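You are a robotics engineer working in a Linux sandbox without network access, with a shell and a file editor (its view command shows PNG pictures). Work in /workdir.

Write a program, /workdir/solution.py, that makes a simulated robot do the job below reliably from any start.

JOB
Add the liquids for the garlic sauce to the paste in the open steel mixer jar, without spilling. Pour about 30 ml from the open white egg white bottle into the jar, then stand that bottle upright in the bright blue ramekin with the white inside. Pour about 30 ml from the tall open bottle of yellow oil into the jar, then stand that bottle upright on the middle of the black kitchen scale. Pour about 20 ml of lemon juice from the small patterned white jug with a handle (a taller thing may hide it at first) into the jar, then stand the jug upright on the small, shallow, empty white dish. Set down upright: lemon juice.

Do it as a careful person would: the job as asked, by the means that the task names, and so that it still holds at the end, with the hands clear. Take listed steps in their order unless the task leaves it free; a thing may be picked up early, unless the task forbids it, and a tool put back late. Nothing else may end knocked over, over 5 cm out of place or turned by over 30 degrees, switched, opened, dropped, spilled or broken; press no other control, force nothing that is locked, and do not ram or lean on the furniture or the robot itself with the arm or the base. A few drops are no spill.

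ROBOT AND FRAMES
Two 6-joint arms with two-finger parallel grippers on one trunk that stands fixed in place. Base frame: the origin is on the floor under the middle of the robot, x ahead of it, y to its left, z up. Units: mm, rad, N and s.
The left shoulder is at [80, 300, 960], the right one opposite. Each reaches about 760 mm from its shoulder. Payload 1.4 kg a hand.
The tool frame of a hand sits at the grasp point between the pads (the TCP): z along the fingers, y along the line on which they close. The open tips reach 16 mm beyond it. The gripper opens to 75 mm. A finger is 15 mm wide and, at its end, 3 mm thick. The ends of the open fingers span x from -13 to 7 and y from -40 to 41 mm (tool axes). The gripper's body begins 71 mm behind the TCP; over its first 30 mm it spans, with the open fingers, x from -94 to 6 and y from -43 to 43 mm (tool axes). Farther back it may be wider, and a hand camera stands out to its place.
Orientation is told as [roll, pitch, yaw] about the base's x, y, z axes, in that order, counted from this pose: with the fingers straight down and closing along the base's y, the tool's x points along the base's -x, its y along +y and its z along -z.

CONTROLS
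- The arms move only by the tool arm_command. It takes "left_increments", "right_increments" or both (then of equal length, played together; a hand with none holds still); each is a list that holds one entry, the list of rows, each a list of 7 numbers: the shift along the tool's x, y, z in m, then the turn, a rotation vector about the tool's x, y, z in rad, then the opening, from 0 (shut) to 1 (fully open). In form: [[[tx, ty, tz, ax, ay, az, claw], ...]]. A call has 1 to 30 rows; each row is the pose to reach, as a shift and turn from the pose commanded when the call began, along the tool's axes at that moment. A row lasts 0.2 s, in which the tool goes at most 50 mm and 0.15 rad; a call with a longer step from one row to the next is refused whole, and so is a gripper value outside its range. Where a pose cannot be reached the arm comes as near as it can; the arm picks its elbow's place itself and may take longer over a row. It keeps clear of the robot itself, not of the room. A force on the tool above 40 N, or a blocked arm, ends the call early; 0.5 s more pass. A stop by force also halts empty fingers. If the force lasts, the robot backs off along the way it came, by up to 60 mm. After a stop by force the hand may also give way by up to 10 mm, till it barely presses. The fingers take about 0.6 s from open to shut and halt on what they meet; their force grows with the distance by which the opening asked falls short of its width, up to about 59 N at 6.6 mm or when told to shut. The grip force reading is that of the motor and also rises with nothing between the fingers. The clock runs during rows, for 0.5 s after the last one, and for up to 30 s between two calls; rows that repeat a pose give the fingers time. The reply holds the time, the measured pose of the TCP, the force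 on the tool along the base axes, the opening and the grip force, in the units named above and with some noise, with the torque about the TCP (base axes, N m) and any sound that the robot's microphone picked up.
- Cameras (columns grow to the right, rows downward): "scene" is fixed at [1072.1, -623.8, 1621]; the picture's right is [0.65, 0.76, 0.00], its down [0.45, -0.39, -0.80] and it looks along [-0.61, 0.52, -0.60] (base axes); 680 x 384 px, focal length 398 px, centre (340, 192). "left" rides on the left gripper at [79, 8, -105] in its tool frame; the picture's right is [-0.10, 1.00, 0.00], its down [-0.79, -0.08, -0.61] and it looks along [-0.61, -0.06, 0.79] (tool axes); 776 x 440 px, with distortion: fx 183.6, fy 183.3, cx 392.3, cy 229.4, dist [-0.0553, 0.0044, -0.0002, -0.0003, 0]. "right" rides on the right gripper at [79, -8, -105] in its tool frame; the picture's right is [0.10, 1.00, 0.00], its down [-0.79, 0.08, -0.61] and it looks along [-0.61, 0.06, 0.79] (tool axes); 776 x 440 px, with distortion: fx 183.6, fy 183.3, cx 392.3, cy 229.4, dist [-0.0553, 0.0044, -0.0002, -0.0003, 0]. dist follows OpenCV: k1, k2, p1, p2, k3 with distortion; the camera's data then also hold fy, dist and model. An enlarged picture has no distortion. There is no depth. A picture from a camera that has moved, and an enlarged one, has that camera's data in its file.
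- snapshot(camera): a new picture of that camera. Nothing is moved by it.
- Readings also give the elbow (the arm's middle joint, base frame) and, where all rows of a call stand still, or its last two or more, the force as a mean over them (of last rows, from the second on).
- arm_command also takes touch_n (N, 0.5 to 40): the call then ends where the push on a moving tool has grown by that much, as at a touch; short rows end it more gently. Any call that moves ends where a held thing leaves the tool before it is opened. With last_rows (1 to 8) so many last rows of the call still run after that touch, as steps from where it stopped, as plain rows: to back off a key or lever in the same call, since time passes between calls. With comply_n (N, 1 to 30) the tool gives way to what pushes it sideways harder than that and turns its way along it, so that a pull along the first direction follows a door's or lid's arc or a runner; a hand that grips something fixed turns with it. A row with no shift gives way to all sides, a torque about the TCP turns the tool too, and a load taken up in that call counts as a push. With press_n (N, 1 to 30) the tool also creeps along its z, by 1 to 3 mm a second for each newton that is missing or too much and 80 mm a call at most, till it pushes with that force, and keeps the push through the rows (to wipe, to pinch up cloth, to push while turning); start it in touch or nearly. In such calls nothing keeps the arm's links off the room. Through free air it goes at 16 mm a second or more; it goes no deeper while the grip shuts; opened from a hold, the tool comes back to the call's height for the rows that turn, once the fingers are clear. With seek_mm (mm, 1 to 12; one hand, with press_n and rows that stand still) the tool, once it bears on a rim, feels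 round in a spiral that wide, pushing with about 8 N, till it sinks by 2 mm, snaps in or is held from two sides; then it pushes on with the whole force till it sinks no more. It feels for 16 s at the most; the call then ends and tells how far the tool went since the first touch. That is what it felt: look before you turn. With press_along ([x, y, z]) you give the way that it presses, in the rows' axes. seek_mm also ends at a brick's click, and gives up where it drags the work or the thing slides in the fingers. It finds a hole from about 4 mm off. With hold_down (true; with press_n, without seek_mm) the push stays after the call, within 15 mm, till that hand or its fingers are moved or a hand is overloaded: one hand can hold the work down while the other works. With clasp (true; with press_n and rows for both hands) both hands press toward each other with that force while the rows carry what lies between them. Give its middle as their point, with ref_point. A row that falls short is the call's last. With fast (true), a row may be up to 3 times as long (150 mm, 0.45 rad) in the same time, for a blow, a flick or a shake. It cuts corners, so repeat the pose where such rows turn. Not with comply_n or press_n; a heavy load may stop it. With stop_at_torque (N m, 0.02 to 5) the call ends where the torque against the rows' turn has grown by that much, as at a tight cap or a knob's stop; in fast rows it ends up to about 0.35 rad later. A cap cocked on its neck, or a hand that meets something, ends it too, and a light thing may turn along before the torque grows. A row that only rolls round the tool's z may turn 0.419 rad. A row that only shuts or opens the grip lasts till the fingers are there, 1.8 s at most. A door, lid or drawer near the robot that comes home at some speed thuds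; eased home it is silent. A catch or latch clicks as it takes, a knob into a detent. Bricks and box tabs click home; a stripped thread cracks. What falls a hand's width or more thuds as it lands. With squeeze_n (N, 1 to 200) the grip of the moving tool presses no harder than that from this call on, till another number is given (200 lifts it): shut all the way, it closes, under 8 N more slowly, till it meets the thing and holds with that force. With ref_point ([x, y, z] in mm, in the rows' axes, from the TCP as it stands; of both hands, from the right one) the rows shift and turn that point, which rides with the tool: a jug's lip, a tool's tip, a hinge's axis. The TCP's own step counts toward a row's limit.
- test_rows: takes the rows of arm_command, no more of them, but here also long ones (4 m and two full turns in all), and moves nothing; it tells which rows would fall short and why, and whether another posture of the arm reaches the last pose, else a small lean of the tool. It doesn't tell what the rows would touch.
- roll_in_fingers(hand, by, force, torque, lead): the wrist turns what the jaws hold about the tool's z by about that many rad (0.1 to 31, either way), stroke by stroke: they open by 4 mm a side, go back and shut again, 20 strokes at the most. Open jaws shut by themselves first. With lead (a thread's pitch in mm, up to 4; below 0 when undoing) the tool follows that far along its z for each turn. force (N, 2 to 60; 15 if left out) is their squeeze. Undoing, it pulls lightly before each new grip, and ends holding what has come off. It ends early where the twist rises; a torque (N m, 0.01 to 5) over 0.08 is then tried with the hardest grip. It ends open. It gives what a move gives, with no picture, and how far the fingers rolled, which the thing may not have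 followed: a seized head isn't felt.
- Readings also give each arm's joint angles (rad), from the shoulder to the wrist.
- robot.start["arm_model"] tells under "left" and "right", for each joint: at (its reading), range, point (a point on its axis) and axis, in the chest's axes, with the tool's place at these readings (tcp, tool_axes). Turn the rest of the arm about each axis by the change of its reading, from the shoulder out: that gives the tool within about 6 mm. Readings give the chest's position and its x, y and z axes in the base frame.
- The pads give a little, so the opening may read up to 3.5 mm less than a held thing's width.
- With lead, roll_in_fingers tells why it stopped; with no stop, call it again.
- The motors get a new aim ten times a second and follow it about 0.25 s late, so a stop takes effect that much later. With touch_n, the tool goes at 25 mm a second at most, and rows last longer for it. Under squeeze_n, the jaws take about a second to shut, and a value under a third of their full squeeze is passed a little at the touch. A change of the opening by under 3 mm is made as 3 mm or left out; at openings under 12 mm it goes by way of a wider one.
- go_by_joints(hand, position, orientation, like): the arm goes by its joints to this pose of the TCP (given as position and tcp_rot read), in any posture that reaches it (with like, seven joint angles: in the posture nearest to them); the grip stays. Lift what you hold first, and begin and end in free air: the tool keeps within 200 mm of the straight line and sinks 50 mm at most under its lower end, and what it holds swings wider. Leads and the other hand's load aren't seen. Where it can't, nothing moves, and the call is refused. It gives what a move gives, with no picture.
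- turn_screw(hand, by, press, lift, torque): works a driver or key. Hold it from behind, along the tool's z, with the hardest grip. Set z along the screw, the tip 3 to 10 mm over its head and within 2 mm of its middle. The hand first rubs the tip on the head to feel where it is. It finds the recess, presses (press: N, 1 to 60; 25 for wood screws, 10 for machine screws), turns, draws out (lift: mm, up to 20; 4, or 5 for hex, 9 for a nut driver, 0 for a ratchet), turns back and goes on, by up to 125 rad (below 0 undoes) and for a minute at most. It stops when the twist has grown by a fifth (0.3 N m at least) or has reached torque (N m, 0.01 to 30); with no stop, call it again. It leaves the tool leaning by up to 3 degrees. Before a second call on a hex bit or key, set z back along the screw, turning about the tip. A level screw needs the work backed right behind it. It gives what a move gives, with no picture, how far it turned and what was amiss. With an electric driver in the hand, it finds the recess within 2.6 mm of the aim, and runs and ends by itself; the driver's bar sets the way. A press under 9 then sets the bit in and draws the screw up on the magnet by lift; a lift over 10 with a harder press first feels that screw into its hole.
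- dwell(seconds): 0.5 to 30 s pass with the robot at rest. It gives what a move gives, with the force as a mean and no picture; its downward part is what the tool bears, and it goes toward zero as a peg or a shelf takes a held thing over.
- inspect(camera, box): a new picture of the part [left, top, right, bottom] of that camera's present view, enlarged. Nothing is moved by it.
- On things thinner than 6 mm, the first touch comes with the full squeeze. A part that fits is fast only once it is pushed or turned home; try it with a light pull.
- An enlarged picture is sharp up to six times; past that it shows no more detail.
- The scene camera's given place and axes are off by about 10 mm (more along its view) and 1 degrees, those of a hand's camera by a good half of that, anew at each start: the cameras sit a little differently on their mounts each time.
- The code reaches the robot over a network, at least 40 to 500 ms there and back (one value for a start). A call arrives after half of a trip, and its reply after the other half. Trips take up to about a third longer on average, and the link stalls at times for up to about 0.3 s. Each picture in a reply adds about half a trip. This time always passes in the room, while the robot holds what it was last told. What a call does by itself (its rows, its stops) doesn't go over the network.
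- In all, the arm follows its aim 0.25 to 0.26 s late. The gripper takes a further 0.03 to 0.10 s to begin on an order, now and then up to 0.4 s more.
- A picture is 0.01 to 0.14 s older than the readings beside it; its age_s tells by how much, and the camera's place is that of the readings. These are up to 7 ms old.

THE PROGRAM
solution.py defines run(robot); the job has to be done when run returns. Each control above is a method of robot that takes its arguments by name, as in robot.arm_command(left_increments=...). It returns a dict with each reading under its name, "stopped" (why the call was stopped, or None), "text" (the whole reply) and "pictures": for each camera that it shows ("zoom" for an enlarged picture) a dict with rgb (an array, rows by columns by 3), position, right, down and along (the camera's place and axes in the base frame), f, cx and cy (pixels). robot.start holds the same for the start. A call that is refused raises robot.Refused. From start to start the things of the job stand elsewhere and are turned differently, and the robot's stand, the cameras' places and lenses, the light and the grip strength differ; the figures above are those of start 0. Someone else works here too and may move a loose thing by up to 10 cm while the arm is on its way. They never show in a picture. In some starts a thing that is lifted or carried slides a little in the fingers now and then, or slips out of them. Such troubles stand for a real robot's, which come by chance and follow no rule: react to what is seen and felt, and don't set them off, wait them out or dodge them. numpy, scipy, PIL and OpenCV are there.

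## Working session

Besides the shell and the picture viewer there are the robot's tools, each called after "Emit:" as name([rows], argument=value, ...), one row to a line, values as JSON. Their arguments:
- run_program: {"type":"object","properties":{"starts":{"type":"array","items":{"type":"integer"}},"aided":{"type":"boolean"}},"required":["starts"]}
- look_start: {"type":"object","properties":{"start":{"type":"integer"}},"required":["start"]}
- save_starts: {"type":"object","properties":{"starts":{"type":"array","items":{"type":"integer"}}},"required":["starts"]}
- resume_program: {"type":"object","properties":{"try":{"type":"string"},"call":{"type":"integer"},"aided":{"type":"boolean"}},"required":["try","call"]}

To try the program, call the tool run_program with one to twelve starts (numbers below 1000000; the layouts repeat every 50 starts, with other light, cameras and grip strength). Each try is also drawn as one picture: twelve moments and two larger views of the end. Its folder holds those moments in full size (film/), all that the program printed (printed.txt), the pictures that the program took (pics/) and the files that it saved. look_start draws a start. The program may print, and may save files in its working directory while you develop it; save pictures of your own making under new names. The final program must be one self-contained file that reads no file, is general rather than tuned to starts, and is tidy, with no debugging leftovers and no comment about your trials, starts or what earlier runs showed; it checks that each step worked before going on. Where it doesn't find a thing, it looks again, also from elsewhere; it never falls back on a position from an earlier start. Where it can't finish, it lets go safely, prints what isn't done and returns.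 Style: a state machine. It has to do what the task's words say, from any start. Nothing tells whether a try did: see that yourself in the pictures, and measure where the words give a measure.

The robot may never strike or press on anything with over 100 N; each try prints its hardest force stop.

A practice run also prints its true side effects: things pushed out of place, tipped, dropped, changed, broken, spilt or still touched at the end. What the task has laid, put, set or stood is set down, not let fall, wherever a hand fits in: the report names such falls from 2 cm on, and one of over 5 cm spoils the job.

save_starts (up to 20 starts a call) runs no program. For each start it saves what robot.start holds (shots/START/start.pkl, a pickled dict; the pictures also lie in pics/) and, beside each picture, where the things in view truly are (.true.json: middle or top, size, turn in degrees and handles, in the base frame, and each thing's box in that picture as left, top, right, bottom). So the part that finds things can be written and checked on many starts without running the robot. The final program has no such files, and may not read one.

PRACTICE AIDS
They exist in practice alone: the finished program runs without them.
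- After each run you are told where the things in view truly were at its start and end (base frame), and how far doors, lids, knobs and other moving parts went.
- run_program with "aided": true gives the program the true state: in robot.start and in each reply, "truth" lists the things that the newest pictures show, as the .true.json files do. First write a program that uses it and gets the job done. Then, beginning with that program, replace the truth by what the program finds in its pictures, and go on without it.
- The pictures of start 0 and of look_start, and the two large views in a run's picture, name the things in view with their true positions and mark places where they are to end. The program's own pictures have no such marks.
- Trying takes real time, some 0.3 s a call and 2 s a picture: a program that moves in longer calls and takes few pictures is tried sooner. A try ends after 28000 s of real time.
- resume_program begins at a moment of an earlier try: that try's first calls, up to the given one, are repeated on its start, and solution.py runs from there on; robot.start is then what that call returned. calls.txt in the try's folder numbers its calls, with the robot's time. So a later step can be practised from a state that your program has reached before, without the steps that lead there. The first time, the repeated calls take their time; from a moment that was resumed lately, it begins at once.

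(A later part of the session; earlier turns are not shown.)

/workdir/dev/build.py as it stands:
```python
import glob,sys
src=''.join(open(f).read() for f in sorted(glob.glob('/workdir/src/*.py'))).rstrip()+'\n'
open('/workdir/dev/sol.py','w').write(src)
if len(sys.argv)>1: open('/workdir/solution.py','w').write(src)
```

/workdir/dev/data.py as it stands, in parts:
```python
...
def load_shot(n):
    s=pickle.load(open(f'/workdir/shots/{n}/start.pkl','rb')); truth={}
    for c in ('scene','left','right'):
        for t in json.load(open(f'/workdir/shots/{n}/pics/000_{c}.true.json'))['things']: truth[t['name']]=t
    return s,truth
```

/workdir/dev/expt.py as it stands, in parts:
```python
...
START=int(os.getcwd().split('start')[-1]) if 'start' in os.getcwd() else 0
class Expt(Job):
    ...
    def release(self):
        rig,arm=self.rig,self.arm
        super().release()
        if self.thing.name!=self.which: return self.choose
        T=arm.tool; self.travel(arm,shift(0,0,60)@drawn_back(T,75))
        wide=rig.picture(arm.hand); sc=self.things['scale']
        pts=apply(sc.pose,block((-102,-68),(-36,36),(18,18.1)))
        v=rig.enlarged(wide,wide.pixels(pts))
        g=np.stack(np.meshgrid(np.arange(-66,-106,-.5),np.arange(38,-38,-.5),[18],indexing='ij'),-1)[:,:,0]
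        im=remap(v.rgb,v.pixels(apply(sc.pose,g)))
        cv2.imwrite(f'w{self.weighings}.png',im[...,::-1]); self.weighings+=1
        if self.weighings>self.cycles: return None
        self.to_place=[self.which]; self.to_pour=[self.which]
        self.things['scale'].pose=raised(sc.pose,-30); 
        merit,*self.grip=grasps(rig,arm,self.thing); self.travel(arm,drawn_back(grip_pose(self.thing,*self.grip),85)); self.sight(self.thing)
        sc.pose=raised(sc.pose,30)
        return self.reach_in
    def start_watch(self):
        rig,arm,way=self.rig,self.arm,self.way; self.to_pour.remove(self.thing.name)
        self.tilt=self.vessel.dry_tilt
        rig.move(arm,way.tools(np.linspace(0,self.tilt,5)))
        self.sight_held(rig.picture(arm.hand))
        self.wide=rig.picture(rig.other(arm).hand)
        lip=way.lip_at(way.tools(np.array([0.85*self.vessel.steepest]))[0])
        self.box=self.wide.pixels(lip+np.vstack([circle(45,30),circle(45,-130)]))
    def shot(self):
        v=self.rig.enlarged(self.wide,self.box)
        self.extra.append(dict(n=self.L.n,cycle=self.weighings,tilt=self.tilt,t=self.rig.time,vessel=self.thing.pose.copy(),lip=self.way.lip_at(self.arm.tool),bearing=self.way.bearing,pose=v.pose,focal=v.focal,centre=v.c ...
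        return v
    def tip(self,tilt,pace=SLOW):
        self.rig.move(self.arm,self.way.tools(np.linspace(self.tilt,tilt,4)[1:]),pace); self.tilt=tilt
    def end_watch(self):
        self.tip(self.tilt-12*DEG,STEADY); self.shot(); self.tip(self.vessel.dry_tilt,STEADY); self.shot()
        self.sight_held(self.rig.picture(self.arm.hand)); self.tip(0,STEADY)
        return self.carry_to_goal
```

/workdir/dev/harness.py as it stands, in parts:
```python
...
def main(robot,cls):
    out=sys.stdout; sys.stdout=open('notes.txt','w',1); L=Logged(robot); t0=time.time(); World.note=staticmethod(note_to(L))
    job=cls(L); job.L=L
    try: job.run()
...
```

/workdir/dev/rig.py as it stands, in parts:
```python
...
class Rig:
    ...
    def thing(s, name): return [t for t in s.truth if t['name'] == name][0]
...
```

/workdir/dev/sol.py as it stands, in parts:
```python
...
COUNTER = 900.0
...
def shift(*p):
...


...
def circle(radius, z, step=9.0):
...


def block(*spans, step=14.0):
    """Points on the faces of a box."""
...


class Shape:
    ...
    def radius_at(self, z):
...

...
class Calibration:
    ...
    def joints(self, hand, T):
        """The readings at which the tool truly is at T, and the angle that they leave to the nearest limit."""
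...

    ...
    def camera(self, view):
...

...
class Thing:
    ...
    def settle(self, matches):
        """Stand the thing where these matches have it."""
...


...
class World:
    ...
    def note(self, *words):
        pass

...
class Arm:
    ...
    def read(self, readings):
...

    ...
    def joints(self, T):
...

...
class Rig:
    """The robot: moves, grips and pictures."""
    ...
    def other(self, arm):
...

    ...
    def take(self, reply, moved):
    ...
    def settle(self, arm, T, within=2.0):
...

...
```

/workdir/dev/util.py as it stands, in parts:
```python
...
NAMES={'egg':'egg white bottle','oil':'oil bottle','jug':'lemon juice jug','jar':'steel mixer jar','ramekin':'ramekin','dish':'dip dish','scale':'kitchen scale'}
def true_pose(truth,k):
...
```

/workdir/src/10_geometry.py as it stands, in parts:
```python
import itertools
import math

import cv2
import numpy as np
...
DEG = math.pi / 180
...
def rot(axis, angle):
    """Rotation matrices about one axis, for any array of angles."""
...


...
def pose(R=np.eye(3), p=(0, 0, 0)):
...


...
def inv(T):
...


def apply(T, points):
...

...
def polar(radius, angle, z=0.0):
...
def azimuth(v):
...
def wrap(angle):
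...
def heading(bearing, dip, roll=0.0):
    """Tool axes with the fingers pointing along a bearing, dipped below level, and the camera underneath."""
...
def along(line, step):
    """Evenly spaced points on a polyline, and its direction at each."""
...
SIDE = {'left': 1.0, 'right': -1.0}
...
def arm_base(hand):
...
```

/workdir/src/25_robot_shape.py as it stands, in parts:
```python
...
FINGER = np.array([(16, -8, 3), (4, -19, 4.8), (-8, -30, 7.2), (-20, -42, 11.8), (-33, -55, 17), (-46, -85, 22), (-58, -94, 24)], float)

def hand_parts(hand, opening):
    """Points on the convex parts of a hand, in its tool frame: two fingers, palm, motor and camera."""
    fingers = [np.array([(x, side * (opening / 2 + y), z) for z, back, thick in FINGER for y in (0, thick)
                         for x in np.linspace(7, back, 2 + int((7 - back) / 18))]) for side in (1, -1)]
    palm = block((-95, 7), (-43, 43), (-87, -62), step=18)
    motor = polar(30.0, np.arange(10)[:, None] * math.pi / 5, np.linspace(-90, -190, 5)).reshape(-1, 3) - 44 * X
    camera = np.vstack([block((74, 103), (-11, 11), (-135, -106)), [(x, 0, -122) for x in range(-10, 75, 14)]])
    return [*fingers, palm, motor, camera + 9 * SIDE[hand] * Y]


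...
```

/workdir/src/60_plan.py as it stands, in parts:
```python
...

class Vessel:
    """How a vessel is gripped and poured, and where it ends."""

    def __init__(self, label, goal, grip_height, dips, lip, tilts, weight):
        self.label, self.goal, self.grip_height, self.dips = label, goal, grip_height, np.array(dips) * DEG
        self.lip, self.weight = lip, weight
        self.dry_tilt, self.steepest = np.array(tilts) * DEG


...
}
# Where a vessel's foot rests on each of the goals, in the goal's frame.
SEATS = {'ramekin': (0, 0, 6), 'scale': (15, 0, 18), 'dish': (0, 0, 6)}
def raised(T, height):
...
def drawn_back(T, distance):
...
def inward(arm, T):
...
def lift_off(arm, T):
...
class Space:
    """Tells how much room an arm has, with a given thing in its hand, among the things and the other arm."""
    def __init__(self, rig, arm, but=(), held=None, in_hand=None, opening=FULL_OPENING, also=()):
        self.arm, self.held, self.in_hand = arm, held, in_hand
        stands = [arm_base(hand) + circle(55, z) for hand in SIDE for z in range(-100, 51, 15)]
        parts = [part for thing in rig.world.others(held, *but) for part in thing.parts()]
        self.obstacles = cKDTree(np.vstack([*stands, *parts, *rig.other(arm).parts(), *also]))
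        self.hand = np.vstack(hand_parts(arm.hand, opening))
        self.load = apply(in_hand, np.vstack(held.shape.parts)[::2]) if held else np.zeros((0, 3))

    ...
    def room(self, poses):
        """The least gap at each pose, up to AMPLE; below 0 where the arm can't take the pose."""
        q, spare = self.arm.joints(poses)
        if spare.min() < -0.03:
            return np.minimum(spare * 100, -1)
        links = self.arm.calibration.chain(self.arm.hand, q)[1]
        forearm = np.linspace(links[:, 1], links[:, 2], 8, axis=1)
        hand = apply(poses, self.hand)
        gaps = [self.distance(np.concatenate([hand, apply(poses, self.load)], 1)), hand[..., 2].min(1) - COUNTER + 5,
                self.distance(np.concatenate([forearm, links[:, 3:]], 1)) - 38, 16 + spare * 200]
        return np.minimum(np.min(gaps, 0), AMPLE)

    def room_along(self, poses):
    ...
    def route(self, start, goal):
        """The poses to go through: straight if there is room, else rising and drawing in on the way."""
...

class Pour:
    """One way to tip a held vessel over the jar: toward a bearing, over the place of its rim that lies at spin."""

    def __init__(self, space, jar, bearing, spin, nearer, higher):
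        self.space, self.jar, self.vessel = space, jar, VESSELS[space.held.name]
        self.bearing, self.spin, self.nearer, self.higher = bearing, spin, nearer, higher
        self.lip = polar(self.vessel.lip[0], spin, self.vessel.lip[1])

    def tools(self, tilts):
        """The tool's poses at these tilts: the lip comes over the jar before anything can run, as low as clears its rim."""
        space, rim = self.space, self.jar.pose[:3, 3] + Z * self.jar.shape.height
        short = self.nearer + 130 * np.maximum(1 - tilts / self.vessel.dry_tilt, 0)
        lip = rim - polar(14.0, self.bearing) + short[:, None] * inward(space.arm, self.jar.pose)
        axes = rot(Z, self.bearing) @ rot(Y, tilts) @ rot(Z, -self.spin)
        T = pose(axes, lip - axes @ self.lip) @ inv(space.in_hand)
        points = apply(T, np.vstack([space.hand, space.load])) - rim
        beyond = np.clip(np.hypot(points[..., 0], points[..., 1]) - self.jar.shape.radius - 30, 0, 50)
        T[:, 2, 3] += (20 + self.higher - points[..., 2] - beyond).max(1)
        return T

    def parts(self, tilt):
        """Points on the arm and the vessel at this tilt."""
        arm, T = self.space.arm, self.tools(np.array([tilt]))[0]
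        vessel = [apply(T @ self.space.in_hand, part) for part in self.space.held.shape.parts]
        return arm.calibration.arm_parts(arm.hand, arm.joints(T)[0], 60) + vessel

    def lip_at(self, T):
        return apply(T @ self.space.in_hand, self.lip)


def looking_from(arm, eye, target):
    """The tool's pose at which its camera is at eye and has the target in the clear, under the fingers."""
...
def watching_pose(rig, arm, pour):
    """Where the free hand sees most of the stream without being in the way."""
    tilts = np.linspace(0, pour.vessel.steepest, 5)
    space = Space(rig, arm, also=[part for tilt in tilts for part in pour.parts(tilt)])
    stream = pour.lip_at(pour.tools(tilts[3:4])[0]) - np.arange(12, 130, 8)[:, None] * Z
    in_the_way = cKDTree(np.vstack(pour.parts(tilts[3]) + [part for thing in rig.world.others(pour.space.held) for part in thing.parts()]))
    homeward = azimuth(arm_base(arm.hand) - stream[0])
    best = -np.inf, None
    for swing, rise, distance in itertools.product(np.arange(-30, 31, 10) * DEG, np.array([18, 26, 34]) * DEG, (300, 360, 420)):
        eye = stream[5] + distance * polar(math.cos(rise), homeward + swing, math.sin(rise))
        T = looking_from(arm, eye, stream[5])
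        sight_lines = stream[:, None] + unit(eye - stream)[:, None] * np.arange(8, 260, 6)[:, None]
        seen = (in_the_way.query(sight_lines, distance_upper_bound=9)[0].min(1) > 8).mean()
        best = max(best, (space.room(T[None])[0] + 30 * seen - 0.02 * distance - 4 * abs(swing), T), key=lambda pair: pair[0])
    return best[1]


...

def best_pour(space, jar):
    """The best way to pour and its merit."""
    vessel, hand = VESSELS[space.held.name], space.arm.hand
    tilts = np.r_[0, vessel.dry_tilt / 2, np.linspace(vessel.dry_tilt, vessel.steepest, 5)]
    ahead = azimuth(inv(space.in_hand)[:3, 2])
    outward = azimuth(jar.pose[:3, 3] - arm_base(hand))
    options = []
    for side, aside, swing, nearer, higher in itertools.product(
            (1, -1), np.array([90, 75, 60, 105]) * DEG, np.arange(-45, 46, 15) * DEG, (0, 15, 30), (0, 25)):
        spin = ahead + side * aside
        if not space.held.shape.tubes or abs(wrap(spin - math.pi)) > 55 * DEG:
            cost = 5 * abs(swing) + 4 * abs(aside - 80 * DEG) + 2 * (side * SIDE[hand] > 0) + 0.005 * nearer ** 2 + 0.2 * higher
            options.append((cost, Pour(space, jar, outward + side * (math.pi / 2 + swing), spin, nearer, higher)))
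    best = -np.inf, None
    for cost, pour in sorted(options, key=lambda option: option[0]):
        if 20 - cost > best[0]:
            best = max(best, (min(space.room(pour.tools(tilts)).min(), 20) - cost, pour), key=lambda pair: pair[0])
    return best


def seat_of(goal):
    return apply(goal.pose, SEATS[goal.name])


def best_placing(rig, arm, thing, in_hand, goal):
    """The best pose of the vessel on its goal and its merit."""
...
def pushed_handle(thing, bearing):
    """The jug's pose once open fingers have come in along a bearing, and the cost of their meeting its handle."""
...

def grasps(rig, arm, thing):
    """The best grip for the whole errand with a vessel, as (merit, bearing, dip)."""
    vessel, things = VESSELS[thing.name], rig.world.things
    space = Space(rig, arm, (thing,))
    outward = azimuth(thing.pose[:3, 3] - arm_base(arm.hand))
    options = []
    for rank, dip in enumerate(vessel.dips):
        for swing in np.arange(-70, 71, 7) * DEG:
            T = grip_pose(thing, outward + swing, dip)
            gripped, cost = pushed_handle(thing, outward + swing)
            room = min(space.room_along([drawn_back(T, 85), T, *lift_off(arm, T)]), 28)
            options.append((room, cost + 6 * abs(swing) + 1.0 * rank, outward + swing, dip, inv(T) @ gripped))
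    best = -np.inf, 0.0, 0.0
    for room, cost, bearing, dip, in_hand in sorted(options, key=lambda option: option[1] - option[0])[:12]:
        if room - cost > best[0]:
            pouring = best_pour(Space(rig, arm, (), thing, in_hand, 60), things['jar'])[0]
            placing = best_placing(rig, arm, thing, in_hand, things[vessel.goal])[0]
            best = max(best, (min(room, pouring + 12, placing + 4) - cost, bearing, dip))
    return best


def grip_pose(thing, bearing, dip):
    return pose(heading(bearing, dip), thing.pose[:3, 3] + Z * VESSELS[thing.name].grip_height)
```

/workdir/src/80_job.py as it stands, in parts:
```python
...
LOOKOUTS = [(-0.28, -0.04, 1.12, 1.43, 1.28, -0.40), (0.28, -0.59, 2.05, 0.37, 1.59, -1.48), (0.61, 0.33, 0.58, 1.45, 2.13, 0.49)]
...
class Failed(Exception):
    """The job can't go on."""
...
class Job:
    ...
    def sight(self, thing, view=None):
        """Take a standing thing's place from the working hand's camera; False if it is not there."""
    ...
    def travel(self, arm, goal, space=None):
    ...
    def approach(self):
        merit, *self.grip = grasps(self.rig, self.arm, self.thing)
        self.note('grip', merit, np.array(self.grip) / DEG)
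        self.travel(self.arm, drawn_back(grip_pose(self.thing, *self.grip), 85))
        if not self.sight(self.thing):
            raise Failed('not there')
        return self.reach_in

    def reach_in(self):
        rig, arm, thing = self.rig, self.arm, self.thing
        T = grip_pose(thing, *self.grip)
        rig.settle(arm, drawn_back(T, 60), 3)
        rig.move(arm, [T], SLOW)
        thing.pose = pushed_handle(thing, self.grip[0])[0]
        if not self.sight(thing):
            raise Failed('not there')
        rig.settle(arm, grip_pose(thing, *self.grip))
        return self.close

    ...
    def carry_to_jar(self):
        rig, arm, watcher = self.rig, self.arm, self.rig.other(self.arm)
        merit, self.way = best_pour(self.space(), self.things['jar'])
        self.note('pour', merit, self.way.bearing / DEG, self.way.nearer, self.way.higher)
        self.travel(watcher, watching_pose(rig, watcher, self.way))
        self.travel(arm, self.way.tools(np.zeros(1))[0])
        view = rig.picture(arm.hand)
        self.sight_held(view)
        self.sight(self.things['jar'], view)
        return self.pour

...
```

```bash
cd /workdir && python3 - <<'E'
p='src/25_robot_shape.py'; s=open(p).read()
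s=s.replace('''def hand_parts(hand, opening):
    """Points on the convex parts of a hand, in its tool frame: two fingers, palm, motor and camera."""
    fingers = [np.array([(x, side * (opening / 2 + y), z) for z, back, thick in FINGER for y in (0, thick)
                         for x in np.linspace(7, back, 2 + int((7 - back) / 18))]) for side in (1, -1)]
    palm = block((-95, 7), (-43, 43), (-87, -62), step=18)
''','''def hand_parts(hand, opening, step=18):
    """Points on the convex parts of a hand, in its tool frame: two fingers, palm, motor and camera."""
    sections = FINGER if step > 12 else np.vstack([FINGER, along(FINGER, step)[0]])
    fingers = [np.array([(x, side * (opening / 2 + y), z) for z, back, thick in sections for y in (0, thick)
                         for x in np.linspace(7, back, 2 + int((7 - back) / step))]) for side in (1, -1)]
    palm = block((-95, 7), (-43, 43), (-87, -62), step=step)
''')
open(p,'w').write(s)

p='src/60_plan.py'; s=open(p).read()
a=s.index('class Vessel:'); b=s.index('# Where a vessel')
s=s[:a]+'''@dataclass
class Vessel:
    """How a vessel is gripped and poured, and where it ends. Angles are in degrees."""

    label: str
    goal: str
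    weight: float       # roughly, in N
    grips: tuple        # height of the grip and dip of the fingers, the best first
    ahead: float        # how far its axis stands beyond the grasp point
    lip: tuple          # radius and height of its rim
    lead: float         # how far the lip goes past the jar's middle
    asides: tuple       # angles between the fingers and the way it tips, the best first
    dry_tilt: float     # up to here nothing runs out
    steepest: float


VESSELS = {
    'egg': Vessel('egg white bottle', 'ramekin', 1.8, ((76, 20), (82, 15), (72, 25), (70, 31), (70, 38)), 3,
                  (13, 138), -12, (70, 60, 80, 50, 90), 52, 96),
    'oil': Vessel('oil bottle', 'scale', 2.6, ((92, 16), (88, 23), (98, 10), (80, 31), (72, 39)), 0,
                  (12, 218), -12, (80, 70, 90, 60), 60, 96),
    'jug': Vessel('lemon juice jug', 'dish', 1.5, ((64, 25), (64, 30), (66, 21), (64, 36), (64, 43)), 5,
                  (23, 80), 6, (45, 53, 61, 69, 77, 85), 40, 86),
}
'''+s[b:]
a=s.index('class Pour:'); b=s.index('    def parts(self, tilt)')
s=s[:a]+'''class Pour:
    """One way to tip a held vessel over the jar: toward a bearing, over the place of its rim that lies at spin."""

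    def __init__(self, space, jar, bearing, spin, nearer, gap):
        self.space, self.jar, self.vessel = space, jar, VESSELS[space.held.name]
        self.bearing, self.spin, self.nearer, self.gap = bearing, spin, nearer, gap
        self.lip = polar(self.vessel.lip[0], spin, self.vessel.lip[1])

    def tools(self, tilts):
        """The tool's poses at these tilts: the lip comes over the jar before anything can run, as low as clears its rim."""
        space, rim, tilts = self.space, self.jar.pose[:3, 3] + Z * self.jar.shape.height, np.asarray(tilts, float)
        short = self.nearer + 130 * np.maximum(1 - tilts / self.vessel.dry_tilt, 0)
        lip = rim + polar(self.vessel.lead, self.bearing) + short[:, None] * inward(space.arm, self.jar.pose)
        axes = rot(Z, self.bearing) @ rot(Y, tilts * DEG) @ rot(Z, -self.spin)
        T = pose(axes, lip - axes @ self.lip) @ inv(space.in_hand)
        points = apply(T, np.vstack([space.hand, space.load])) - rim
        beyond = np.clip(np.hypot(points[..., 0], points[..., 1]) - self.jar.shape.radius - 18, 0, 70)
        T[:, 2, 3] += (self.gap - points[..., 2] - beyond).max(1)
        return T

    def tool(self, tilt):
        return self.tools([tilt])[0]

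    def stream_gap(self, hand):
        """How far the falling liquid passes from a tree of points on the hand."""
        fall = np.arange(0, 120, 3.0)[:, None]
        axes = rot(Y, np.linspace(self.vessel.steepest - 24, self.vessel.steepest - 6, 3) * DEG) @ rot(Z, -self.spin)
        stream = np.vstack([throw * np.sqrt(fall) * X - fall * Z for throw in (0, 2.5)]) @ axes + self.lip
        return hand.query(apply(self.space.in_hand, stream.reshape(-1, 3)))[0].min()

'''+s[b:]
s=s.replace("self.space.arm, self.tools(np.array([tilt]))[0]","self.space.arm, self.tool(tilt)")
s=s.replace("pour.lip_at(pour.tools(tilts[3:4])[0])","pour.lip_at(pour.tool(tilts[3]))")
s=s.replace("    tilts = np.linspace(0, pour.vessel.steepest, 5)\n","    tilts = np.linspace(0, pour.vessel.steepest, 4)\n    tilts = np.insert(tilts, 3, pour.vessel.steepest - 14)\n")
s=s.replace("np.arange(-30, 31, 10) * DEG, np.array([18, 26, 34])","np.arange(-50, 51, 10) * DEG, np.array([18, 26, 34])")
a=s.index('def best_pour'); b=s.index('def seat_of')
s=s[:a]+'''def best_pour(space, jar):
    """The best way to pour and its merit."""
    vessel, hand = VESSELS[space.held.name], space.arm.hand
    tilts = np.r_[0, vessel.dry_tilt / 2, np.linspace(vessel.dry_tilt, vessel.steepest, 5)]
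    fingers = cKDTree(np.vstack(hand_parts(hand, space.opening, 4)))
    ahead = azimuth(inv(space.in_hand)[:3, 2])
    outward = azimuth(jar.pose[:3, 3] - arm_base(hand))
    options = []
    for side, aside in itertools.product((1, -1), vessel.asides):
        spin = ahead + side * aside * DEG
        if not space.held.shape.tubes or abs(wrap(spin - math.pi)) > 50 * DEG:
            wetting = 0.6 * max(0, 18 - Pour(space, jar, 0, spin, 0, 0).stream_gap(fingers)) + 0.1 * abs(aside - vessel.asides[0])
            for swing, nearer, gap in itertools.product(np.arange(-45, 46, 15) * DEG, (0, 15, 28, 38), (20, 14, 45)):
                cost = wetting + 4 * abs(swing) + 2 * (side * SIDE[hand] > 0) + 0.004 * nearer ** 2 + 0.2 * max(gap - 20, 0)
                options.append((cost, Pour(space, jar, outward + side * (math.pi / 2 + swing), spin, nearer, gap)))
    best = -np.inf, None
    for cost, pour in sorted(options, key=lambda option: option[0]):
        if 20 - cost > best[0] and space.arm.joints(pour.tool(vessel.dry_tilt))[1] > 0:
            room = space.room(pour.tools(tilts)).min()
            best = max(best, (min(room, 20) - cost - 30 * (room < 8), pour), key=lambda pair: pair[0])
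    return best


'''+s[b:]
s=s.replace("self.arm, self.held, self.in_hand = arm, held, in_hand","self.arm, self.held, self.in_hand, self.opening = arm, held, in_hand, opening")
a=s.index('def grasps(')
s=s[:a]+'''def grasps(rig, arm, thing):
    """The best grip for the whole errand with a vessel, as (merit, bearing, height, dip)."""
    vessel, things = VESSELS[thing.name], rig.world.things
    space = Space(rig, arm, (thing,))
    outward = azimuth(thing.pose[:3, 3] - arm_base(arm.hand))
    options = []
    for rank, (height, dip) in enumerate(vessel.grips):
        for swing in np.arange(-70, 71, 7) * DEG:
            T = grip_pose(thing, outward + swing, height, dip)
            gripped, cost = pushed_handle(thing, outward + swing)
            room = min(space.room_along([drawn_back(T, 85), T, *lift_off(arm, T)]), 24)
            options.append((room - cost - 6 * abs(swing) - 30 * (room < 6), rank, (outward + swing, height, dip), inv(T) @ gripped))
    best = -np.inf, 0.0, 0.0, 0.0
    for rank in range(len(vessel.grips)):
        merit, _, grip, in_hand = max((option for option in options if option[1] == rank), key=lambda option: option[0])
        if merit - rank > best[0]:
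            opening = 2 * thing.shape.radius_at(grip[1])
            pouring = best_pour(Space(rig, arm, (), thing, in_hand, opening), things['jar'])[0]
            placing = best_placing(rig, arm, thing, in_hand, things[vessel.goal])[0]
            best = max(best, (merit - rank + pouring - 20 + min(placing - 20, 0), *grip))
    return best


def grip_pose(thing, bearing, height, dip):
    return pose(heading(bearing, dip * DEG), thing.pose[:3, 3] + polar(-VESSELS[thing.name].ahead, bearing, height))


'''
open(p,'w').write(s)
p='src/10_geometry.py'; s=open(p).read()
s=s.replace("import math\n","import math\nfrom dataclasses import dataclass\n",1); open(p,'w').write(s)
p='src/80_job.py'; s=open(p).read()
s=s.replace("self.note('grip', merit, np.array(self.grip) / DEG)","self.note('grip', merit, self.grip[0] / DEG, *self.grip[1:])")
s=s.replace("self.way.nearer, self.way.higher)","self.way.nearer, self.way.gap, 'aside', wrap(self.way.spin - azimuth(inv(arm.in_hand)[:3, 2])) / DEG)")
s=s.replace("self.way.tools(np.zeros(1))[0]","self.way.tool(0)")
open(p,'w').write(s)
E
cat > dev/t_plan.py <<'E'
from util import *
import sys
class Fake:
    def __init__(s,start): s.start=start
def rig_of(n):
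    s,tr=load_shot(n); g=Rig(Fake(s))
    for k,th in g.world.things.items():
        if NAMES[k] in tr: th.pose=true_pose(tr,k)
    for h,a in g.arms.items(): a.q=np.array(LOOKOUTS[0])
    return g
if __name__=='__main__':
  for n in eval(sys.argv[1]):
    g=rig_of(n); T=g.world.things
    if any(t.pose is None for t in T.values()): print(n,'incomplete',[t.name for t in T.values() if t.pose is None]); continue
    line=[]
    for k,v in VESSELS.items():
        t0=time.time(); a=g.arms['left' if k=='egg' else 'right']; w=g.other(a); th=T[k]
        m,b,h,d=grasps(g,a,th); G=grip_pose(th,b,h,d); gp,cost=pushed_handle(th,b); ih=inv(G)@gp; op=2*th.shape.radius_at(h)
        room=Space(g,a,(th,)).room_along([drawn_back(G,85),G,*lift_off(a,G)]); r=[Space(g,a).route(a.tool,drawn_back(G,85))]
        a.q=a.joints(lift_off(a,G)[1])[0]; out=azimuth(th.pose[:3,3]-arm_base(a.hand)); th.pose=a.tool@ih
        sp=Space(g,a,(),th,ih,op); pm,p=best_pour(sp,T['jar']); lm,st=best_placing(g,a,th,ih,T[v.goal])
        if p is None: line.append(k+' NO POUR'); continue
        W=watching_pose(g,w,p); r.append(Space(g,w).route(w.tool,W)); w.q=w.joints(W)[0]; sp=Space(g,a,(),th,ih,op)
        P=p.tools([0,v.steepest-14]); r+=[sp.route(a.tool,P[0]),sp.route(P[0],raised(st@inv(ih),70))]
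        gap=p.stream_gap(cKDTree(np.vstack(hand_parts(a.hand,op,4))))
        line.append(f"{k} sw{(b-out)/DEG:.0f} d{d} r{room:.0f} a{wrap(p.spin-azimuth(inv(ih)[:3,2]))/DEG:.0f} n{p.nearer} g{p.gap} s{gap:.0f} pm{pm:.0f} lm{lm:.0f}"+''.join(f' NO{i}' for i,x in enumerate(r) if x is None)+f' {time.time()-t0:.0f}s')
        th.pose=st; a.q=a.joints(drawn_back(st@inv(ih),70))[0]
    print(n,' | '.join(line),flush=True)
E
python3 dev/build.py; cd dev; (python3 t_plan.py 'range(0,15)' > /tmp/p1.txt & python3 t_plan.py 'range(15,30)' > /tmp/p2.txt; wait; cat /tmp/p1.txt /tmp/p2.txt)
```

```text
0 egg sw0 d20 r20 a-90 n15 g20 s10 pm12 lm26 2s | oil sw-14 d23 r20 a80 n15 g20 s26 pm19 lm35 1s | jug sw-7 d25 r16 a85 n38 g20 s1 pm-1 lm26 2s
1 egg sw0 d25 r28 a-70 n0 g20 s17 pm20 lm34 1s | oil sw0 d31 r25 a80 n0 g20 s17 pm19 lm35 1s | jug sw-14 d30 r28 a61 n15 g20 s5 pm8 lm34 2s
2 egg sw0 d25 r28 a-70 n0 g20 s17 pm20 lm34 1s | oil sw-7 d23 r24 a80 n0 g20 s26 pm20 lm35 1s | jug sw-21 d30 r30 a77 n0 g20 s1 pm5 lm35 2s
3 egg sw0 d25 r28 a-70 n0 g20 s17 pm20 lm34 1s | oil sw21 d23 r26 a80 n0 g20 s26 pm20 lm35 1s | jug sw-42 d30 r24 a77 n15 g20 s1 pm6 lm35 2s
4 egg sw0 d25 r28 a-70 n0 g20 s17 pm20 lm34 1s | oil sw7 d31 r28 a80 n0 g20 s17 pm19 lm35 1s | jug sw-21 d36 r27 a85 n0 g20 s1 pm4 lm35 2s
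5 egg sw0 d25 r28 a-70 n0 g20 s17 pm20 lm33 1s | oil sw0 d16 r27 a80 n0 g20 s35 pm20 lm35 1s | jug sw-14 d30 r27 a77 n0 g20 s1 pm5 lm35 2s
6 egg sw0 d25 r28 a-70 n0 g20 s17 pm20 lm34 1s | oil sw7 d31 r25 a80 n0 g20 s17 pm19 lm35 1s | jug sw-21 d30 r30 a-77 n15 g20 s1 pm4 lm35 2s
7 egg sw0 d20 r20 a-70 n0 g20 s20 pm20 lm26 1s | oil sw-7 d16 r27 a80 n0 g20 s35 pm20 lm35 1s | jug sw0 d30 r26 a-85 n0 g20 s1 pm4 lm35 2s
8 egg sw0 d25 r28 a-70 n0 g20 s17 pm20 lm34 1s | oil sw14 d23 r29 a80 n0 g20 s26 pm20 lm35 1s | jug sw-7 d30 r33 a-77 n0 g20 s1 pm5 lm35 1s
9 egg sw0 d25 r28 a-70 n0 g20 s17 pm20 lm34 1s | oil sw0 d23 r21 a80 n0 g20 s26 pm20 lm35 1s | jug sw-35 d25 r20 a53 n15 g20 s9 pm13 lm26 1s
10 egg sw0 d20 r20 a-80 n15 g20 s16 pm17 lm26 2s | oil sw-14 d23 r22 a80 n0 g20 s26 pm20 lm35 1s | jug sw-28 d25 r15 a-85 n38 g20 s1 pm-2 lm26 2s
11 egg sw0 d20 r20 a-90 n15 g20 s10 pm12 lm26 2s | oil sw0 d23 r24 a80 n15 g20 s26 pm19 lm35 1s | jug sw-7 d25 r20 a-85 n38 g14 s1 pm-13 lm26 2s
12 egg sw0 d20 r20 a-90 n15 g20 s10 pm12 lm26 2s | oil sw-28 d23 r22 a80 n15 g20 s26 pm19 lm35 1s | jug sw0 d25 r13 a85 n38 g20 s1 pm-1 lm26 2s
13 egg sw0 d25 r28 a-70 n15 g20 s17 pm19 lm34 1s | oil sw7 d31 r23 a80 n0 g20 s17 pm19 lm35 1s | jug sw-7 d30 r26 a85 n0 g20 s1 pm5 lm35 1s
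14 egg sw0 d25 r28 a-70 n0 g20 s17 pm20 lm34 1s | oil sw0 d16 r27 a80 n0 g20 s35 pm20 lm35 1s | jug sw-21 d30 r33 a77 n15 g20 s1 pm5 lm35 2s
15 egg sw0 d25 r28 a-70 n0 g20 s17 pm20 lm34 1s | oil sw14 d31 r28 a80 n0 g20 s17 pm19 lm35 1s | jug sw-7 d30 r27 a77 n15 g20 s1 pm5 lm35 2s
16 egg sw0 d20 r20 a-80 n0 g20 s16 pm18 lm26 1s | oil sw-7 d23 r21 a80 n0 g20 s26 pm20 lm35 1s | jug sw-7 d30 r27 a85 n38 g14 s1 pm-5 lm35 2s
17 egg sw0 d25 r24 a-70 n0 g20 s17 pm20 lm34 1s | oil sw-7 d16 r25 a80 n0 g20 s35 pm20 lm35 1s | jug sw-14 d30 r32 a-85 n15 g20 s1 pm3 lm35 2s
18 egg sw0 d20 r16 a-70 n0 g20 s20 pm20 lm26 1s | oil sw7 d39 r25 a70 n0 g20 s20 pm19 lm35 1s | jug sw-7 d30 r23 a61 n0 g20 s5 pm9 lm35 2s
19 egg sw-28 d25 r26 a-70 n0 g20 s17 pm20 lm34 1s | oil sw-14 d16 r27 a80 n0 g20 s35 pm20 lm35 1s | jug sw-7 d30 r31 a77 n0 g20 s1 pm5 lm35 2s
20 egg sw21 d20 r20 a-90 n15 g20 s10 pm12 lm26 2s | oil sw7 d23 r26 a80 n15 g20 s26 pm19 lm35 1s | jug sw-7 d21 r13 a-85 n38 g20 s1 pm-2 lm19 2s
21 egg sw0 d25 r28 a-70 n0 g20 s17 pm20 lm34 1s | oil sw21 d23 r29 a80 n0 g20 s26 pm20 lm35 1s | jug sw0 d30 r33 a-45 n15 g20 s11 pm13 lm35 2s
22 egg sw-42 d25 r24 a-70 n0 g20 s17 pm20 lm34 1s | oil sw-14 d16 r27 a80 n0 g20 s35 pm20 lm35 1s | jug sw-21 d25 r20 a-85 n15 g20 s1 pm3 lm26 3s
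23 egg sw0 d25 r28 a-70 n0 g20 s17 pm20 lm34 1s | oil sw21 d23 r19 a80 n0 g20 s26 pm20 lm35 1s | jug sw-35 d30 r29 a77 n0 g20 s1 pm5 lm35 2s
24 egg sw0 d20 r19 a-70 n15 g20 s20 pm19 lm26 1s | oil sw35 d31 r23 a80 n0 g20 s17 pm19 lm35 1s | jug sw-21 d30 r24 a77 n15 g20 s1 pm5 lm35 2s
25 egg sw14 d20 r20 a-80 n15 g20 s16 pm17 lm26 2s | oil sw0 d31 r22 a80 n15 g20 s17 pm19 lm35 1s | jug sw-35 d21 r13 a85 n15 g20 s1 pm5 lm19 1s
26 egg sw0 d25 r28 a-70 n0 g20 s17 pm20 lm34 1s | oil sw7 d31 r28 a80 n0 g20 s17 pm18 lm35 1s | jug sw-21 d30 r27 a-77 n15 g20 s1 pm4 lm35 1s
27 egg sw0 d20 r20 a-90 n15 g20 s10 pm12 lm26 2s | oil sw0 d23 r25 a80 n15 g20 s26 pm19 lm35 1s | jug sw0 d21 r13 a-85 n38 g20 s1 pm-2 lm19 2s
28 egg sw0 d20 r20 a-90 n15 g20 s10 pm12 lm26 2s | oil sw-14 d31 r24 a80 n28 g20 s17 pm16 lm35 1s | jug sw0 d25 r10 a-85 n38 g20 s1 pm-3 lm26 2s
29 egg sw-7 d25 r27 a-70 n0 g20 s17 pm20 lm34 1s | oil sw7 d16 r22 a80 n0 g20 s35 pm20 lm35 1s | jug sw-35 d30 r33 a77 n15 g20 s1 pm5 lm35 2s
```

```bash
cd /workdir && python3 - <<'E'
p='src/60_plan.py'; s=open(p).read()
s=s.replace("hand[..., 2].min(1) - COUNTER + 5,","hand[..., 2].min(1) - COUNTER + 12,")
s=s.replace("((64, 25), (64, 30), (66, 21), (64, 36), (64, 43))","((65, 23), (64, 28), (67, 20), (64, 35), (64, 43))").replace("(45, 53, 61, 69, 77, 85), 40, 86)","(45, 53, 61, 69, 77, 85), 44, 86)")
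s=s.replace("+ 0.1 * abs(aside - vessel.asides[0])","+ 0.2 * abs(aside - vessel.asides[0])")
s=s.replace("(0, 15, 28, 38), (20, 14, 45)","(0, 15, 26, 36), (20, 15, 45)").replace("0.004 * nearer ** 2","0.003 * nearer ** 2")
open(p,'w').write(s)
p='src/80_job.py'; s=open(p).read()
s=s.replace("""        if not self.sight(thing):
            raise Failed('not there')
        rig.settle(arm, grip_pose""","""        self.sight(thing)
        rig.settle(arm, grip_pose""")
open(p,'w').write(s)
p='dev/expt.py'; s=open(p).read()
s=s.replace("T=arm.tool; self.travel(arm,shift(0,0,60)@drawn_back(T,75))","sc=self.things['scale']; d=apply(sc.pose,[-85,0,18]); self.travel(arm,looking_from(arm,d+[-175,0,130],d+[0,0,45]))")
s=s.replace("way.tools(np.array([0.85*self.vessel.steepest]))[0]","way.tool(self.vessel.steepest-14)").replace("self.tilt-12*DEG","self.tilt-12")
s=s.replace("circle(45,30),circle(45,-130)","circle(50,25),circle(50,-130)")
open(p,'w').write(s)
E
python3 dev/build.py; cat > solution.py <<'E'
import sys; sys.path.insert(0,'/workdir/dev')
from expt import *
class Dev(Expt):
    which={1:'egg',7:'oil',0:'jug',9:'jug'}[START]
    def pour(self):
        self.start_watch()
        tilts={'egg':[62,66,70,73,76,78,80,82,84],'oil':[72,78,80,82,83,84,85,86,87],'jug':[48,52,56,60,64,68,72]}[self.which]
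        for t in tilts:
            self.tip(t); self.shot(); self.shot()
        for _ in range(4):
            self.rig.take(self.rig.robot.dwell(seconds=1.0),[]); self.shot()
        return self.end_watch()
def run(robot): main(robot,Dev)
E
cd dev; python3 t_plan.py '[0,2,9,11,13,22,25]' | sed 's/.*| jug/jug/'
```

```text
jug sw-7 d28 r23 a85 n36 g15 s0 pm-8 lm35 1s
jug sw-7 d23 r24 a61 n26 g20 s5 pm6 lm30 1s
jug sw0 d23 r24 a45 n36 g20 s11 pm12 lm30 1s
jug sw-7 d23 r24 a-85 n36 g20 s1 pm-4 lm30 1s
jug sw-7 d28 r22 a77 n15 g20 s1 pm3 lm35 1s
jug sw-21 d28 r28 a85 n15 g20 s0 pm-2 lm35 3s
jug sw-35 d23 r15 a85 n15 g20 s1 pm0 lm30 1s
```

Emit:
run_program(starts=[1,7,0,9], aided=true)

```text
start 1: the program ran to its end; ended at 139 s after 112 calls; force stops 0; side effects: none; picture: runs/019_start1/film.png
truly, at the start (base frame, mm): egg white bottle middle [414.0, 143.0, 969.0], turned -56.0 degrees; steel mixer jar middle [504.0, -20.0, 986.0], turned -180.0 degrees; ramekin middle [529.0, 198.0, 923.0], turned -90.0 degrees; oil bottle middle [493.0, -206.0, 1009.0], turned 77.0 degrees; kitchen scale pan top [448.0, -350.0, 918.0], turned -90.0 degrees; lemon juice jug middle [596.0, -213.0, 940.0], turned -84.0 degrees; dip dish middle [348.0, -175.0, 913.0], turned -69.0 degrees; egg white bottle cap middle [400.0, 350.0, 908.0], turned -90.0 degrees; kitchen scale tare button middle [344.0, -405.0, 919.0], slid to -0.0 (shut 0.0, open 2.0); kitchen scale middle [430.0, -350.0, 909.0], turned -90.0 degrees; lid clip middle [486.0, 534.0, 918.0], turned to 0.0 degrees (shut 0.0, open 95.0); lid clip middle [360.0, 591.0, 918.0], turned to 0.0 degrees (shut 0.0, open 95.0); small feed cap middle [440.0, 600.0, 1004.0], turned -90.0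 degrees; domed lid middle [440.0, 600.0, 950.0], turned -90.0 degrees; speed dial middle [612.0, 103.0, 970.0], turned to 0.0 degrees (shut 0.0, open 120.0); salt pot middle [600.0, -515.0, 920.0], turned -90.0 degrees
truly, at the end (base frame, mm): egg white bottle middle [449.0, -353.0, 987.0], turned -115.0 degrees; steel mixer jar middle [504.0, -20.0, 986.0], turned -180.0 degrees; ramekin middle [529.0, 198.0, 923.0], turned -90.0 degrees; oil bottle middle [493.0, -206.0, 1009.0], turned 77.0 degrees; kitchen scale pan top [448.0, -350.0, 918.0], turned -90.0 degrees; lemon juice jug middle [596.0, -213.0, 940.0], turned -84.0 degrees; dip dish middle [348.0, -175.0, 913.0], turned -69.0 degrees; kitchen scale tare button middle [344.0, -405.0, 919.0], slid to -0.0 (shut 0.0, open 2.0); kitchen scale middle [430.0, -350.0, 909.0], turned -90.0 degrees; overload reset button middle [645.0, 89.0, 1032.0], slid to -0.0 (shut 0.0, open 3.0); speed dial middle [612.0, 103.0, 970.0], turned to 0.0 degrees (shut 0.0, open 120.0); drive coupler middle [700.0, 150.0, 1075.0], turned to -0.0 degrees (shut 0.0, open 360.0); salt pot middle [600.0, -515.0, 920.0], turned -90.0 degrees; mixer grinder middle [700.0, 150.0, 998.0], turned -90.0 degrees; egg white bottle cap middle [400.0, 350.0, 908.0], turned -90.0 degrees; brown kitchen towel middle [736.0, 186.0, 966.0], its own corners [[892.0, 72.0, 903.0], [590.0, 302.0, 903.0], [609.0, 128.0, 1031.0], [696.0, 44.0, 1002.0]], 40% lying open
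truly, parts that move: kitchen scale tare button slides from 0 (shut) to 2 (open) mm: -0 at the start, -0 to -0 on the way, -0 at the end; lid clip turns from 0 (shut) to 95 (open) degrees: 0 at the start, 0 to 0 on the way, 0 at the end; lid clip turns from 0 (shut) to 95 (open) degrees: 0 at the start, 0 to 0 on the way, 0 at the end; speed dial turns from 0 (shut) to 120 (open) degrees: 0 at the start, 0 to 0 on the way, 0 at the end; lid clip turns from 0 (shut) to 95 (open) degrees: 0 at the start, 0 to 0 on the way, 0 at the end; drive coupler turns from 0 (shut) to 360 (open) degrees: -0 at the start, -0 to -0 on the way, -0 at the end; overload reset button slides from 0 (shut) to 3 (open) mm: -0 at the start, -0 to -0 on the way, -0 at the end
sim 138.6 real 777 MB 373

start 7: the program ran to its end; ended at 148 s after 116 calls; force stops 0; side effects: none; picture: runs/019_start7/film.png
truly, at the start (base frame, mm): egg white bottle middle [581.0, 133.0, 969.0], turned -128.0 degrees; steel mixer jar middle [554.0, -20.0, 986.0], turned -180.0 degrees; ramekin middle [442.0, 266.0, 923.0], turned 175.0 degrees; oil bottle middle [545.0, -208.0, 1009.0], turned -145.0 degrees; kitchen scale pan top [498.0, -350.0, 918.0], turned -90.0 degrees; lemon juice jug middle [655.0, -181.0, 940.0], turned 87.0 degrees; dip dish middle [410.0, -140.0, 913.0], turned -90.0 degrees; kitchen scale tare button middle [394.0, -405.0, 919.0], slid to -0.0 (shut 0.0, open 2.0); kitchen scale middle [480.0, -350.0, 909.0], turned -90.0 degrees; egg white bottle cap middle [450.0, 350.0, 908.0], turned -90.0 degrees; lid clip middle [410.0, 591.0, 918.0], turned to 0.0 degrees (shut 0.0, open 95.0); lid clip middle [536.0, 534.0, 918.0], turned to 0.0 degrees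 (shut 0.0, open 95.0); whipping rotor middle [570.0, -20.0, 941.0], turned to -0.0 degrees (shut 0.0, open 360.0); top drawer middle [589.0, -58.0, 779.0], slid to 0.0 (shut 0.0, open 475.0); speed dial middle [662.0, 103.0, 970.0], turned to 0.0 degrees (shut 0.0, open 120.0); domed lid middle [490.0, 600.0, 950.0], turned -90.0 degrees
truly, at the end (base frame, mm): egg white bottle middle [581.0, 133.0, 969.0], turned -128.0 degrees; steel mixer jar middle [554.0, -20.0, 986.0], turned -180.0 degrees; ramekin middle [442.0, 266.0, 923.0], turned 175.0 degrees; oil bottle middle [500.0, -353.0, 1027.0], turned -155.0 degrees; kitchen scale pan top [498.0, -350.0, 918.0], turned -90.0 degrees; lemon juice jug middle [655.0, -181.0, 940.0], turned 87.0 degrees; dip dish middle [410.0, -140.0, 913.0], turned -90.0 degrees; kitchen scale tare button middle [394.0, -405.0, 919.0], slid to -0.0 (shut 0.0, open 2.0); kitchen scale middle [480.0, -350.0, 909.0], turned -90.0 degrees; overload reset button middle [695.0, 89.0, 1032.0], slid to -0.0 (shut 0.0, open 3.0); speed dial middle [662.0, 103.0, 970.0], turned to 0.0 degrees (shut 0.0, open 120.0); drive coupler middle [750.0, 150.0, 1075.0], turned to -0.0 degrees (shut 0.0, open 360.0); salt pot middle [650.0, -515.0, 920.0], turned -90.0 degrees; mixer grinder middle [750.0, 150.0, 998.0], turned -90.0 degrees; egg white bottle cap middle [450.0, 350.0, 908.0], turned -90.0 degrees; brown kitchen towel middle [786.0, 186.0, 966.0], its own corners [[942.0, 72.0, 903.0], [640.0, 302.0, 903.0], [659.0, 128.0, 1031.0], [746.0, 44.0, 1002.0]], 40% lying open
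truly, parts that move: kitchen scale tare button slides from 0 (shut) to 2 (open) mm: -0 at the start, -0 to -0 on the way, -0 at the end; lid clip turns from 0 (shut) to 95 (open) degrees: 0 at the start, 0 to 0 on the way, 0 at the end; lid clip turns from 0 (shut) to 95 (open) degrees: 0 at the start, 0 to 0 on the way, 0 at the end; whipping rotor turns from 0 (shut) to 360 (open) degrees: -0 at the start, -0 to -0 on the way, -0 at the end; top drawer slides from 0 (shut) to 475 (open) mm: 0 at the start, 0 to 0 on the way, 0 at the end; speed dial turns from 0 (shut) to 120 (open) degrees: 0 at the start, 0 to 0 on the way, 0 at the end; overload reset button slides from 0 (shut) to 3 (open) mm: -0 at the start, -0 to -0 on the way, -0 at the end; drive coupler turns from 0 (shut) to 360 (open) degrees: -0 at the start, -0 to -0 on the way, -0 at the end
sim 147.7 real 819 MB 377

start 0: the program ran to its end; ended at 94 s after 53 calls; force stops 0; side effects: none; picture: runs/019_start0/film.png
truly, at the start (base frame, mm): egg white bottle middle [506.0, 76.0, 969.0], turned -94.0 degrees; steel mixer jar middle [654.0, -20.0, 986.0], turned -180.0 degrees; ramekin middle [509.0, 238.0, 923.0], turned 171.0 degrees; oil bottle middle [620.0, -162.0, 1009.0], turned 151.0 degrees; kitchen scale pan top [598.0, -350.0, 918.0], turned -90.0 degrees; lemon juice jug middle [730.0, -225.0, 940.0], turned -90.0 degrees; dip dish middle [494.0, -175.0, 913.0], turned -171.0 degrees; kitchen scale tare button middle [494.0, -405.0, 919.0], slid to -0.0 (shut 0.0, open 2.0); kitchen scale middle [580.0, -350.0, 909.0], turned -90.0 degrees; egg white bottle cap middle [550.0, 350.0, 908.0], turned -90.0 degrees; lid clip middle [510.0, 591.0, 918.0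], turned to 0.0 degrees (shut 0.0, open 95.0); top drawer middle [689.0, -58.0, 779.0], slid to 0.0 (shut 0.0, open 475.0); lid clip middle [636.0, 534.0, 918.0], turned to 0.0 degrees (shut 0.0, open 95.0); salt pot middle [750.0, -515.0, 920.0], turned -90.0 degrees; domed lid middle [590.0, 600.0, 950.0], turned -90.0 degrees; small feed cap middle [590.0, 600.0, 1004.0], turned -90.0 degrees
truly, at the end (base frame, mm): egg white bottle middle [506.0, 76.0, 969.0], turned -94.0 degrees; steel mixer jar middle [654.0, -20.0, 986.0], turned -180.0 degrees; ramekin middle [509.0, 238.0, 923.0], turned 171.0 degrees; oil bottle middle [500.0, -176.0, 1017.0], turned 171.0 degrees; kitchen scale pan top [598.0, -350.0, 918.0], turned -90.0 degrees; lemon juice jug middle [730.0, -220.0, 940.0], turned -41.0 degrees; dip dish middle [496.0, -175.0, 913.0], turned -170.0 degrees; kitchen scale middle [580.0, -350.0, 909.0], turned -90.0 degrees; floral mug middle [911.0, -305.0, 940.0], turned -70.0 degrees; kitchen scale tare button middle [494.0, -405.0, 919.0], slid to -0.0 (shut 0.0, open 2.0); salt pot middle [750.0, -515.0, 920.0], turned -90.0 degrees; wire drying rack middle [992.0, -268.0, 949.0], turned -120.0 degrees; egg white bottle cap middle [550.0, 350.0, 908.0], turned -90.0 degrees; blue dot plastic beaker middle [1011.0, -185.0, 1041.0], turned -90.0 degrees; floral mug middle [987.0, -228.0, 940.0], turned 160.0 degrees; oil bottle cap middle [870.0, -520.0, 908.0], turned -90.0 degrees
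truly, parts that move: kitchen scale tare button slides from 0 (shut) to 2 (open) mm: -0 at the start, -0 to -0 on the way, -0 at the end; lid clip turns from 0 (shut) to 95 (open) degrees: 0 at the start, 0 to 0 on the way, 0 at the end; top drawer slides from 0 (shut) to 475 (open) mm: 0 at the start, 0 to 0 on the way, 0 at the end; lid clip turns from 0 (shut) to 95 (open) degrees: 0 at the start, 0 to 0 on the way, 0 at the end; speed dial turns from 0 (shut) to 120 (open) degrees: 0 at the start, 0 to 0 on the way, 0 at the end; overload reset button slides from 0 (shut) to 3 (open) mm: -0 at the start, -0 to -0 on the way, -0 at the end; lid clip turns from 0 (shut) to 95 (open) degrees: 0 at the start, 0 to 0 on the way, 0 at the end
ERROR Stopped('stopped in row 5 (right hand): the held thing left the tool; the commanded pose is now the measured one')
sim 93.5 real 307 MB 365

start 9: the program ran to its end; ended at 182 s after 134 calls; force stops 0; side effects: none; picture: runs/019_start9/film.png
truly, at the start (base frame, mm): egg white bottle middle [390.0, 174.0, 969.0], turned -60.0 degrees; steel mixer jar middle [459.0, 19.0, 986.0], turned -175.0 degrees; ramekin middle [530.0, 264.0, 923.0], turned 166.0 degrees; oil bottle middle [527.0, -132.0, 1009.0], turned -89.0 degrees; kitchen scale pan top [498.0, -350.0, 918.0], turned -90.0 degrees; lemon juice jug middle [643.0, -205.0, 940.0], turned -97.0 degrees; dip dish middle [397.0, -173.0, 913.0], turned 44.0 degrees; kitchen scale tare button middle [394.0, -405.0, 919.0], slid to -0.0 (shut 0.0, open 2.0); egg white bottle cap middle [450.0, 350.0, 908.0], turned -90.0 degrees; kitchen scale middle [480.0, -350.0, 909.0], turned -90.0 degrees; lid clip middle [410.0, 591.0, 918.0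], turned to 0.0 degrees (shut 0.0, open 95.0); lid clip middle [536.0, 534.0, 918.0], turned to 0.0 degrees (shut 0.0, open 95.0); domed lid middle [490.0, 600.0, 950.0], turned -90.0 degrees; small feed cap middle [490.0, 600.0, 1004.0], turned -90.0 degrees; top drawer middle [589.0, -58.0, 779.0], slid to 0.0 (shut 0.0, open 475.0); salt pot middle [650.0, -515.0, 920.0], turned -90.0 degrees
truly, at the end (base frame, mm): egg white bottle middle [390.0, 174.0, 969.0], turned -60.0 degrees; steel mixer jar middle [459.0, 19.0, 986.0], turned -175.0 degrees; ramekin middle [530.0, 264.0, 923.0], turned 166.0 degrees; oil bottle middle [400.0, -172.0, 1018.0], turned -89.0 degrees; kitchen scale pan top [498.0, -350.0, 918.0], turned -90.0 degrees; lemon juice jug middle [509.0, -364.0, 958.0], turned -57.0 degrees; dip dish middle [397.0, -173.0, 913.0], turned 44.0 degrees; kitchen scale tare button middle [394.0, -405.0, 919.0], slid to -0.0 (shut 0.0, open 2.0); kitchen scale middle [480.0, -350.0, 909.0], turned -90.0 degrees; overload reset button middle [695.0, 89.0, 1032.0], slid to -0.0 (shut 0.0, open 3.0); speed dial middle [662.0, 103.0, 970.0], turned to 0.0 degrees (shut 0.0, open 120.0); salt pot middle [650.0, -515.0, 920.0], turned -90.0 degrees; egg white bottle cap middle [450.0, 350.0, 908.0], turned -90.0 degrees; drive coupler middle [750.0, 150.0, 1075.0], turned to -0.0 degrees (shut 0.0, open 360.0); mixer grinder middle [750.0, 150.0, 998.0], turned -90.0 degrees
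truly, parts that move: kitchen scale tare button slides from 0 (shut) to 2 (open) mm: -0 at the start, -0 to -0 on the way, -0 at the end; lid clip turns from 0 (shut) to 95 (open) degrees: 0 at the start, 0 to 0 on the way, 0 at the end; lid clip turns from 0 (shut) to 95 (open) degrees: 0 at the start, 0 to 0 on the way, 0 at the end; top drawer slides from 0 (shut) to 475 (open) mm: 0 at the start, 0 to 0 on the way, 0 at the end; speed dial turns from 0 (shut) to 120 (open) degrees: 0 at the start, 0 to 0 on the way, 0 at the end; lid clip turns from 0 (shut) to 95 (open) degrees: 0 at the start, 0 to 0 on the way, 0 at the end; drive coupler turns from 0 (shut) to 360 (open) degrees: -0 at the start, -0 to -0 on the way, -0 at the end; overload reset button slides from 0 (shut) to 3 (open) mm: -0 at the start, -0 to -0 on the way, -0 at the end
sim 181.8 real 948 MB 371
```

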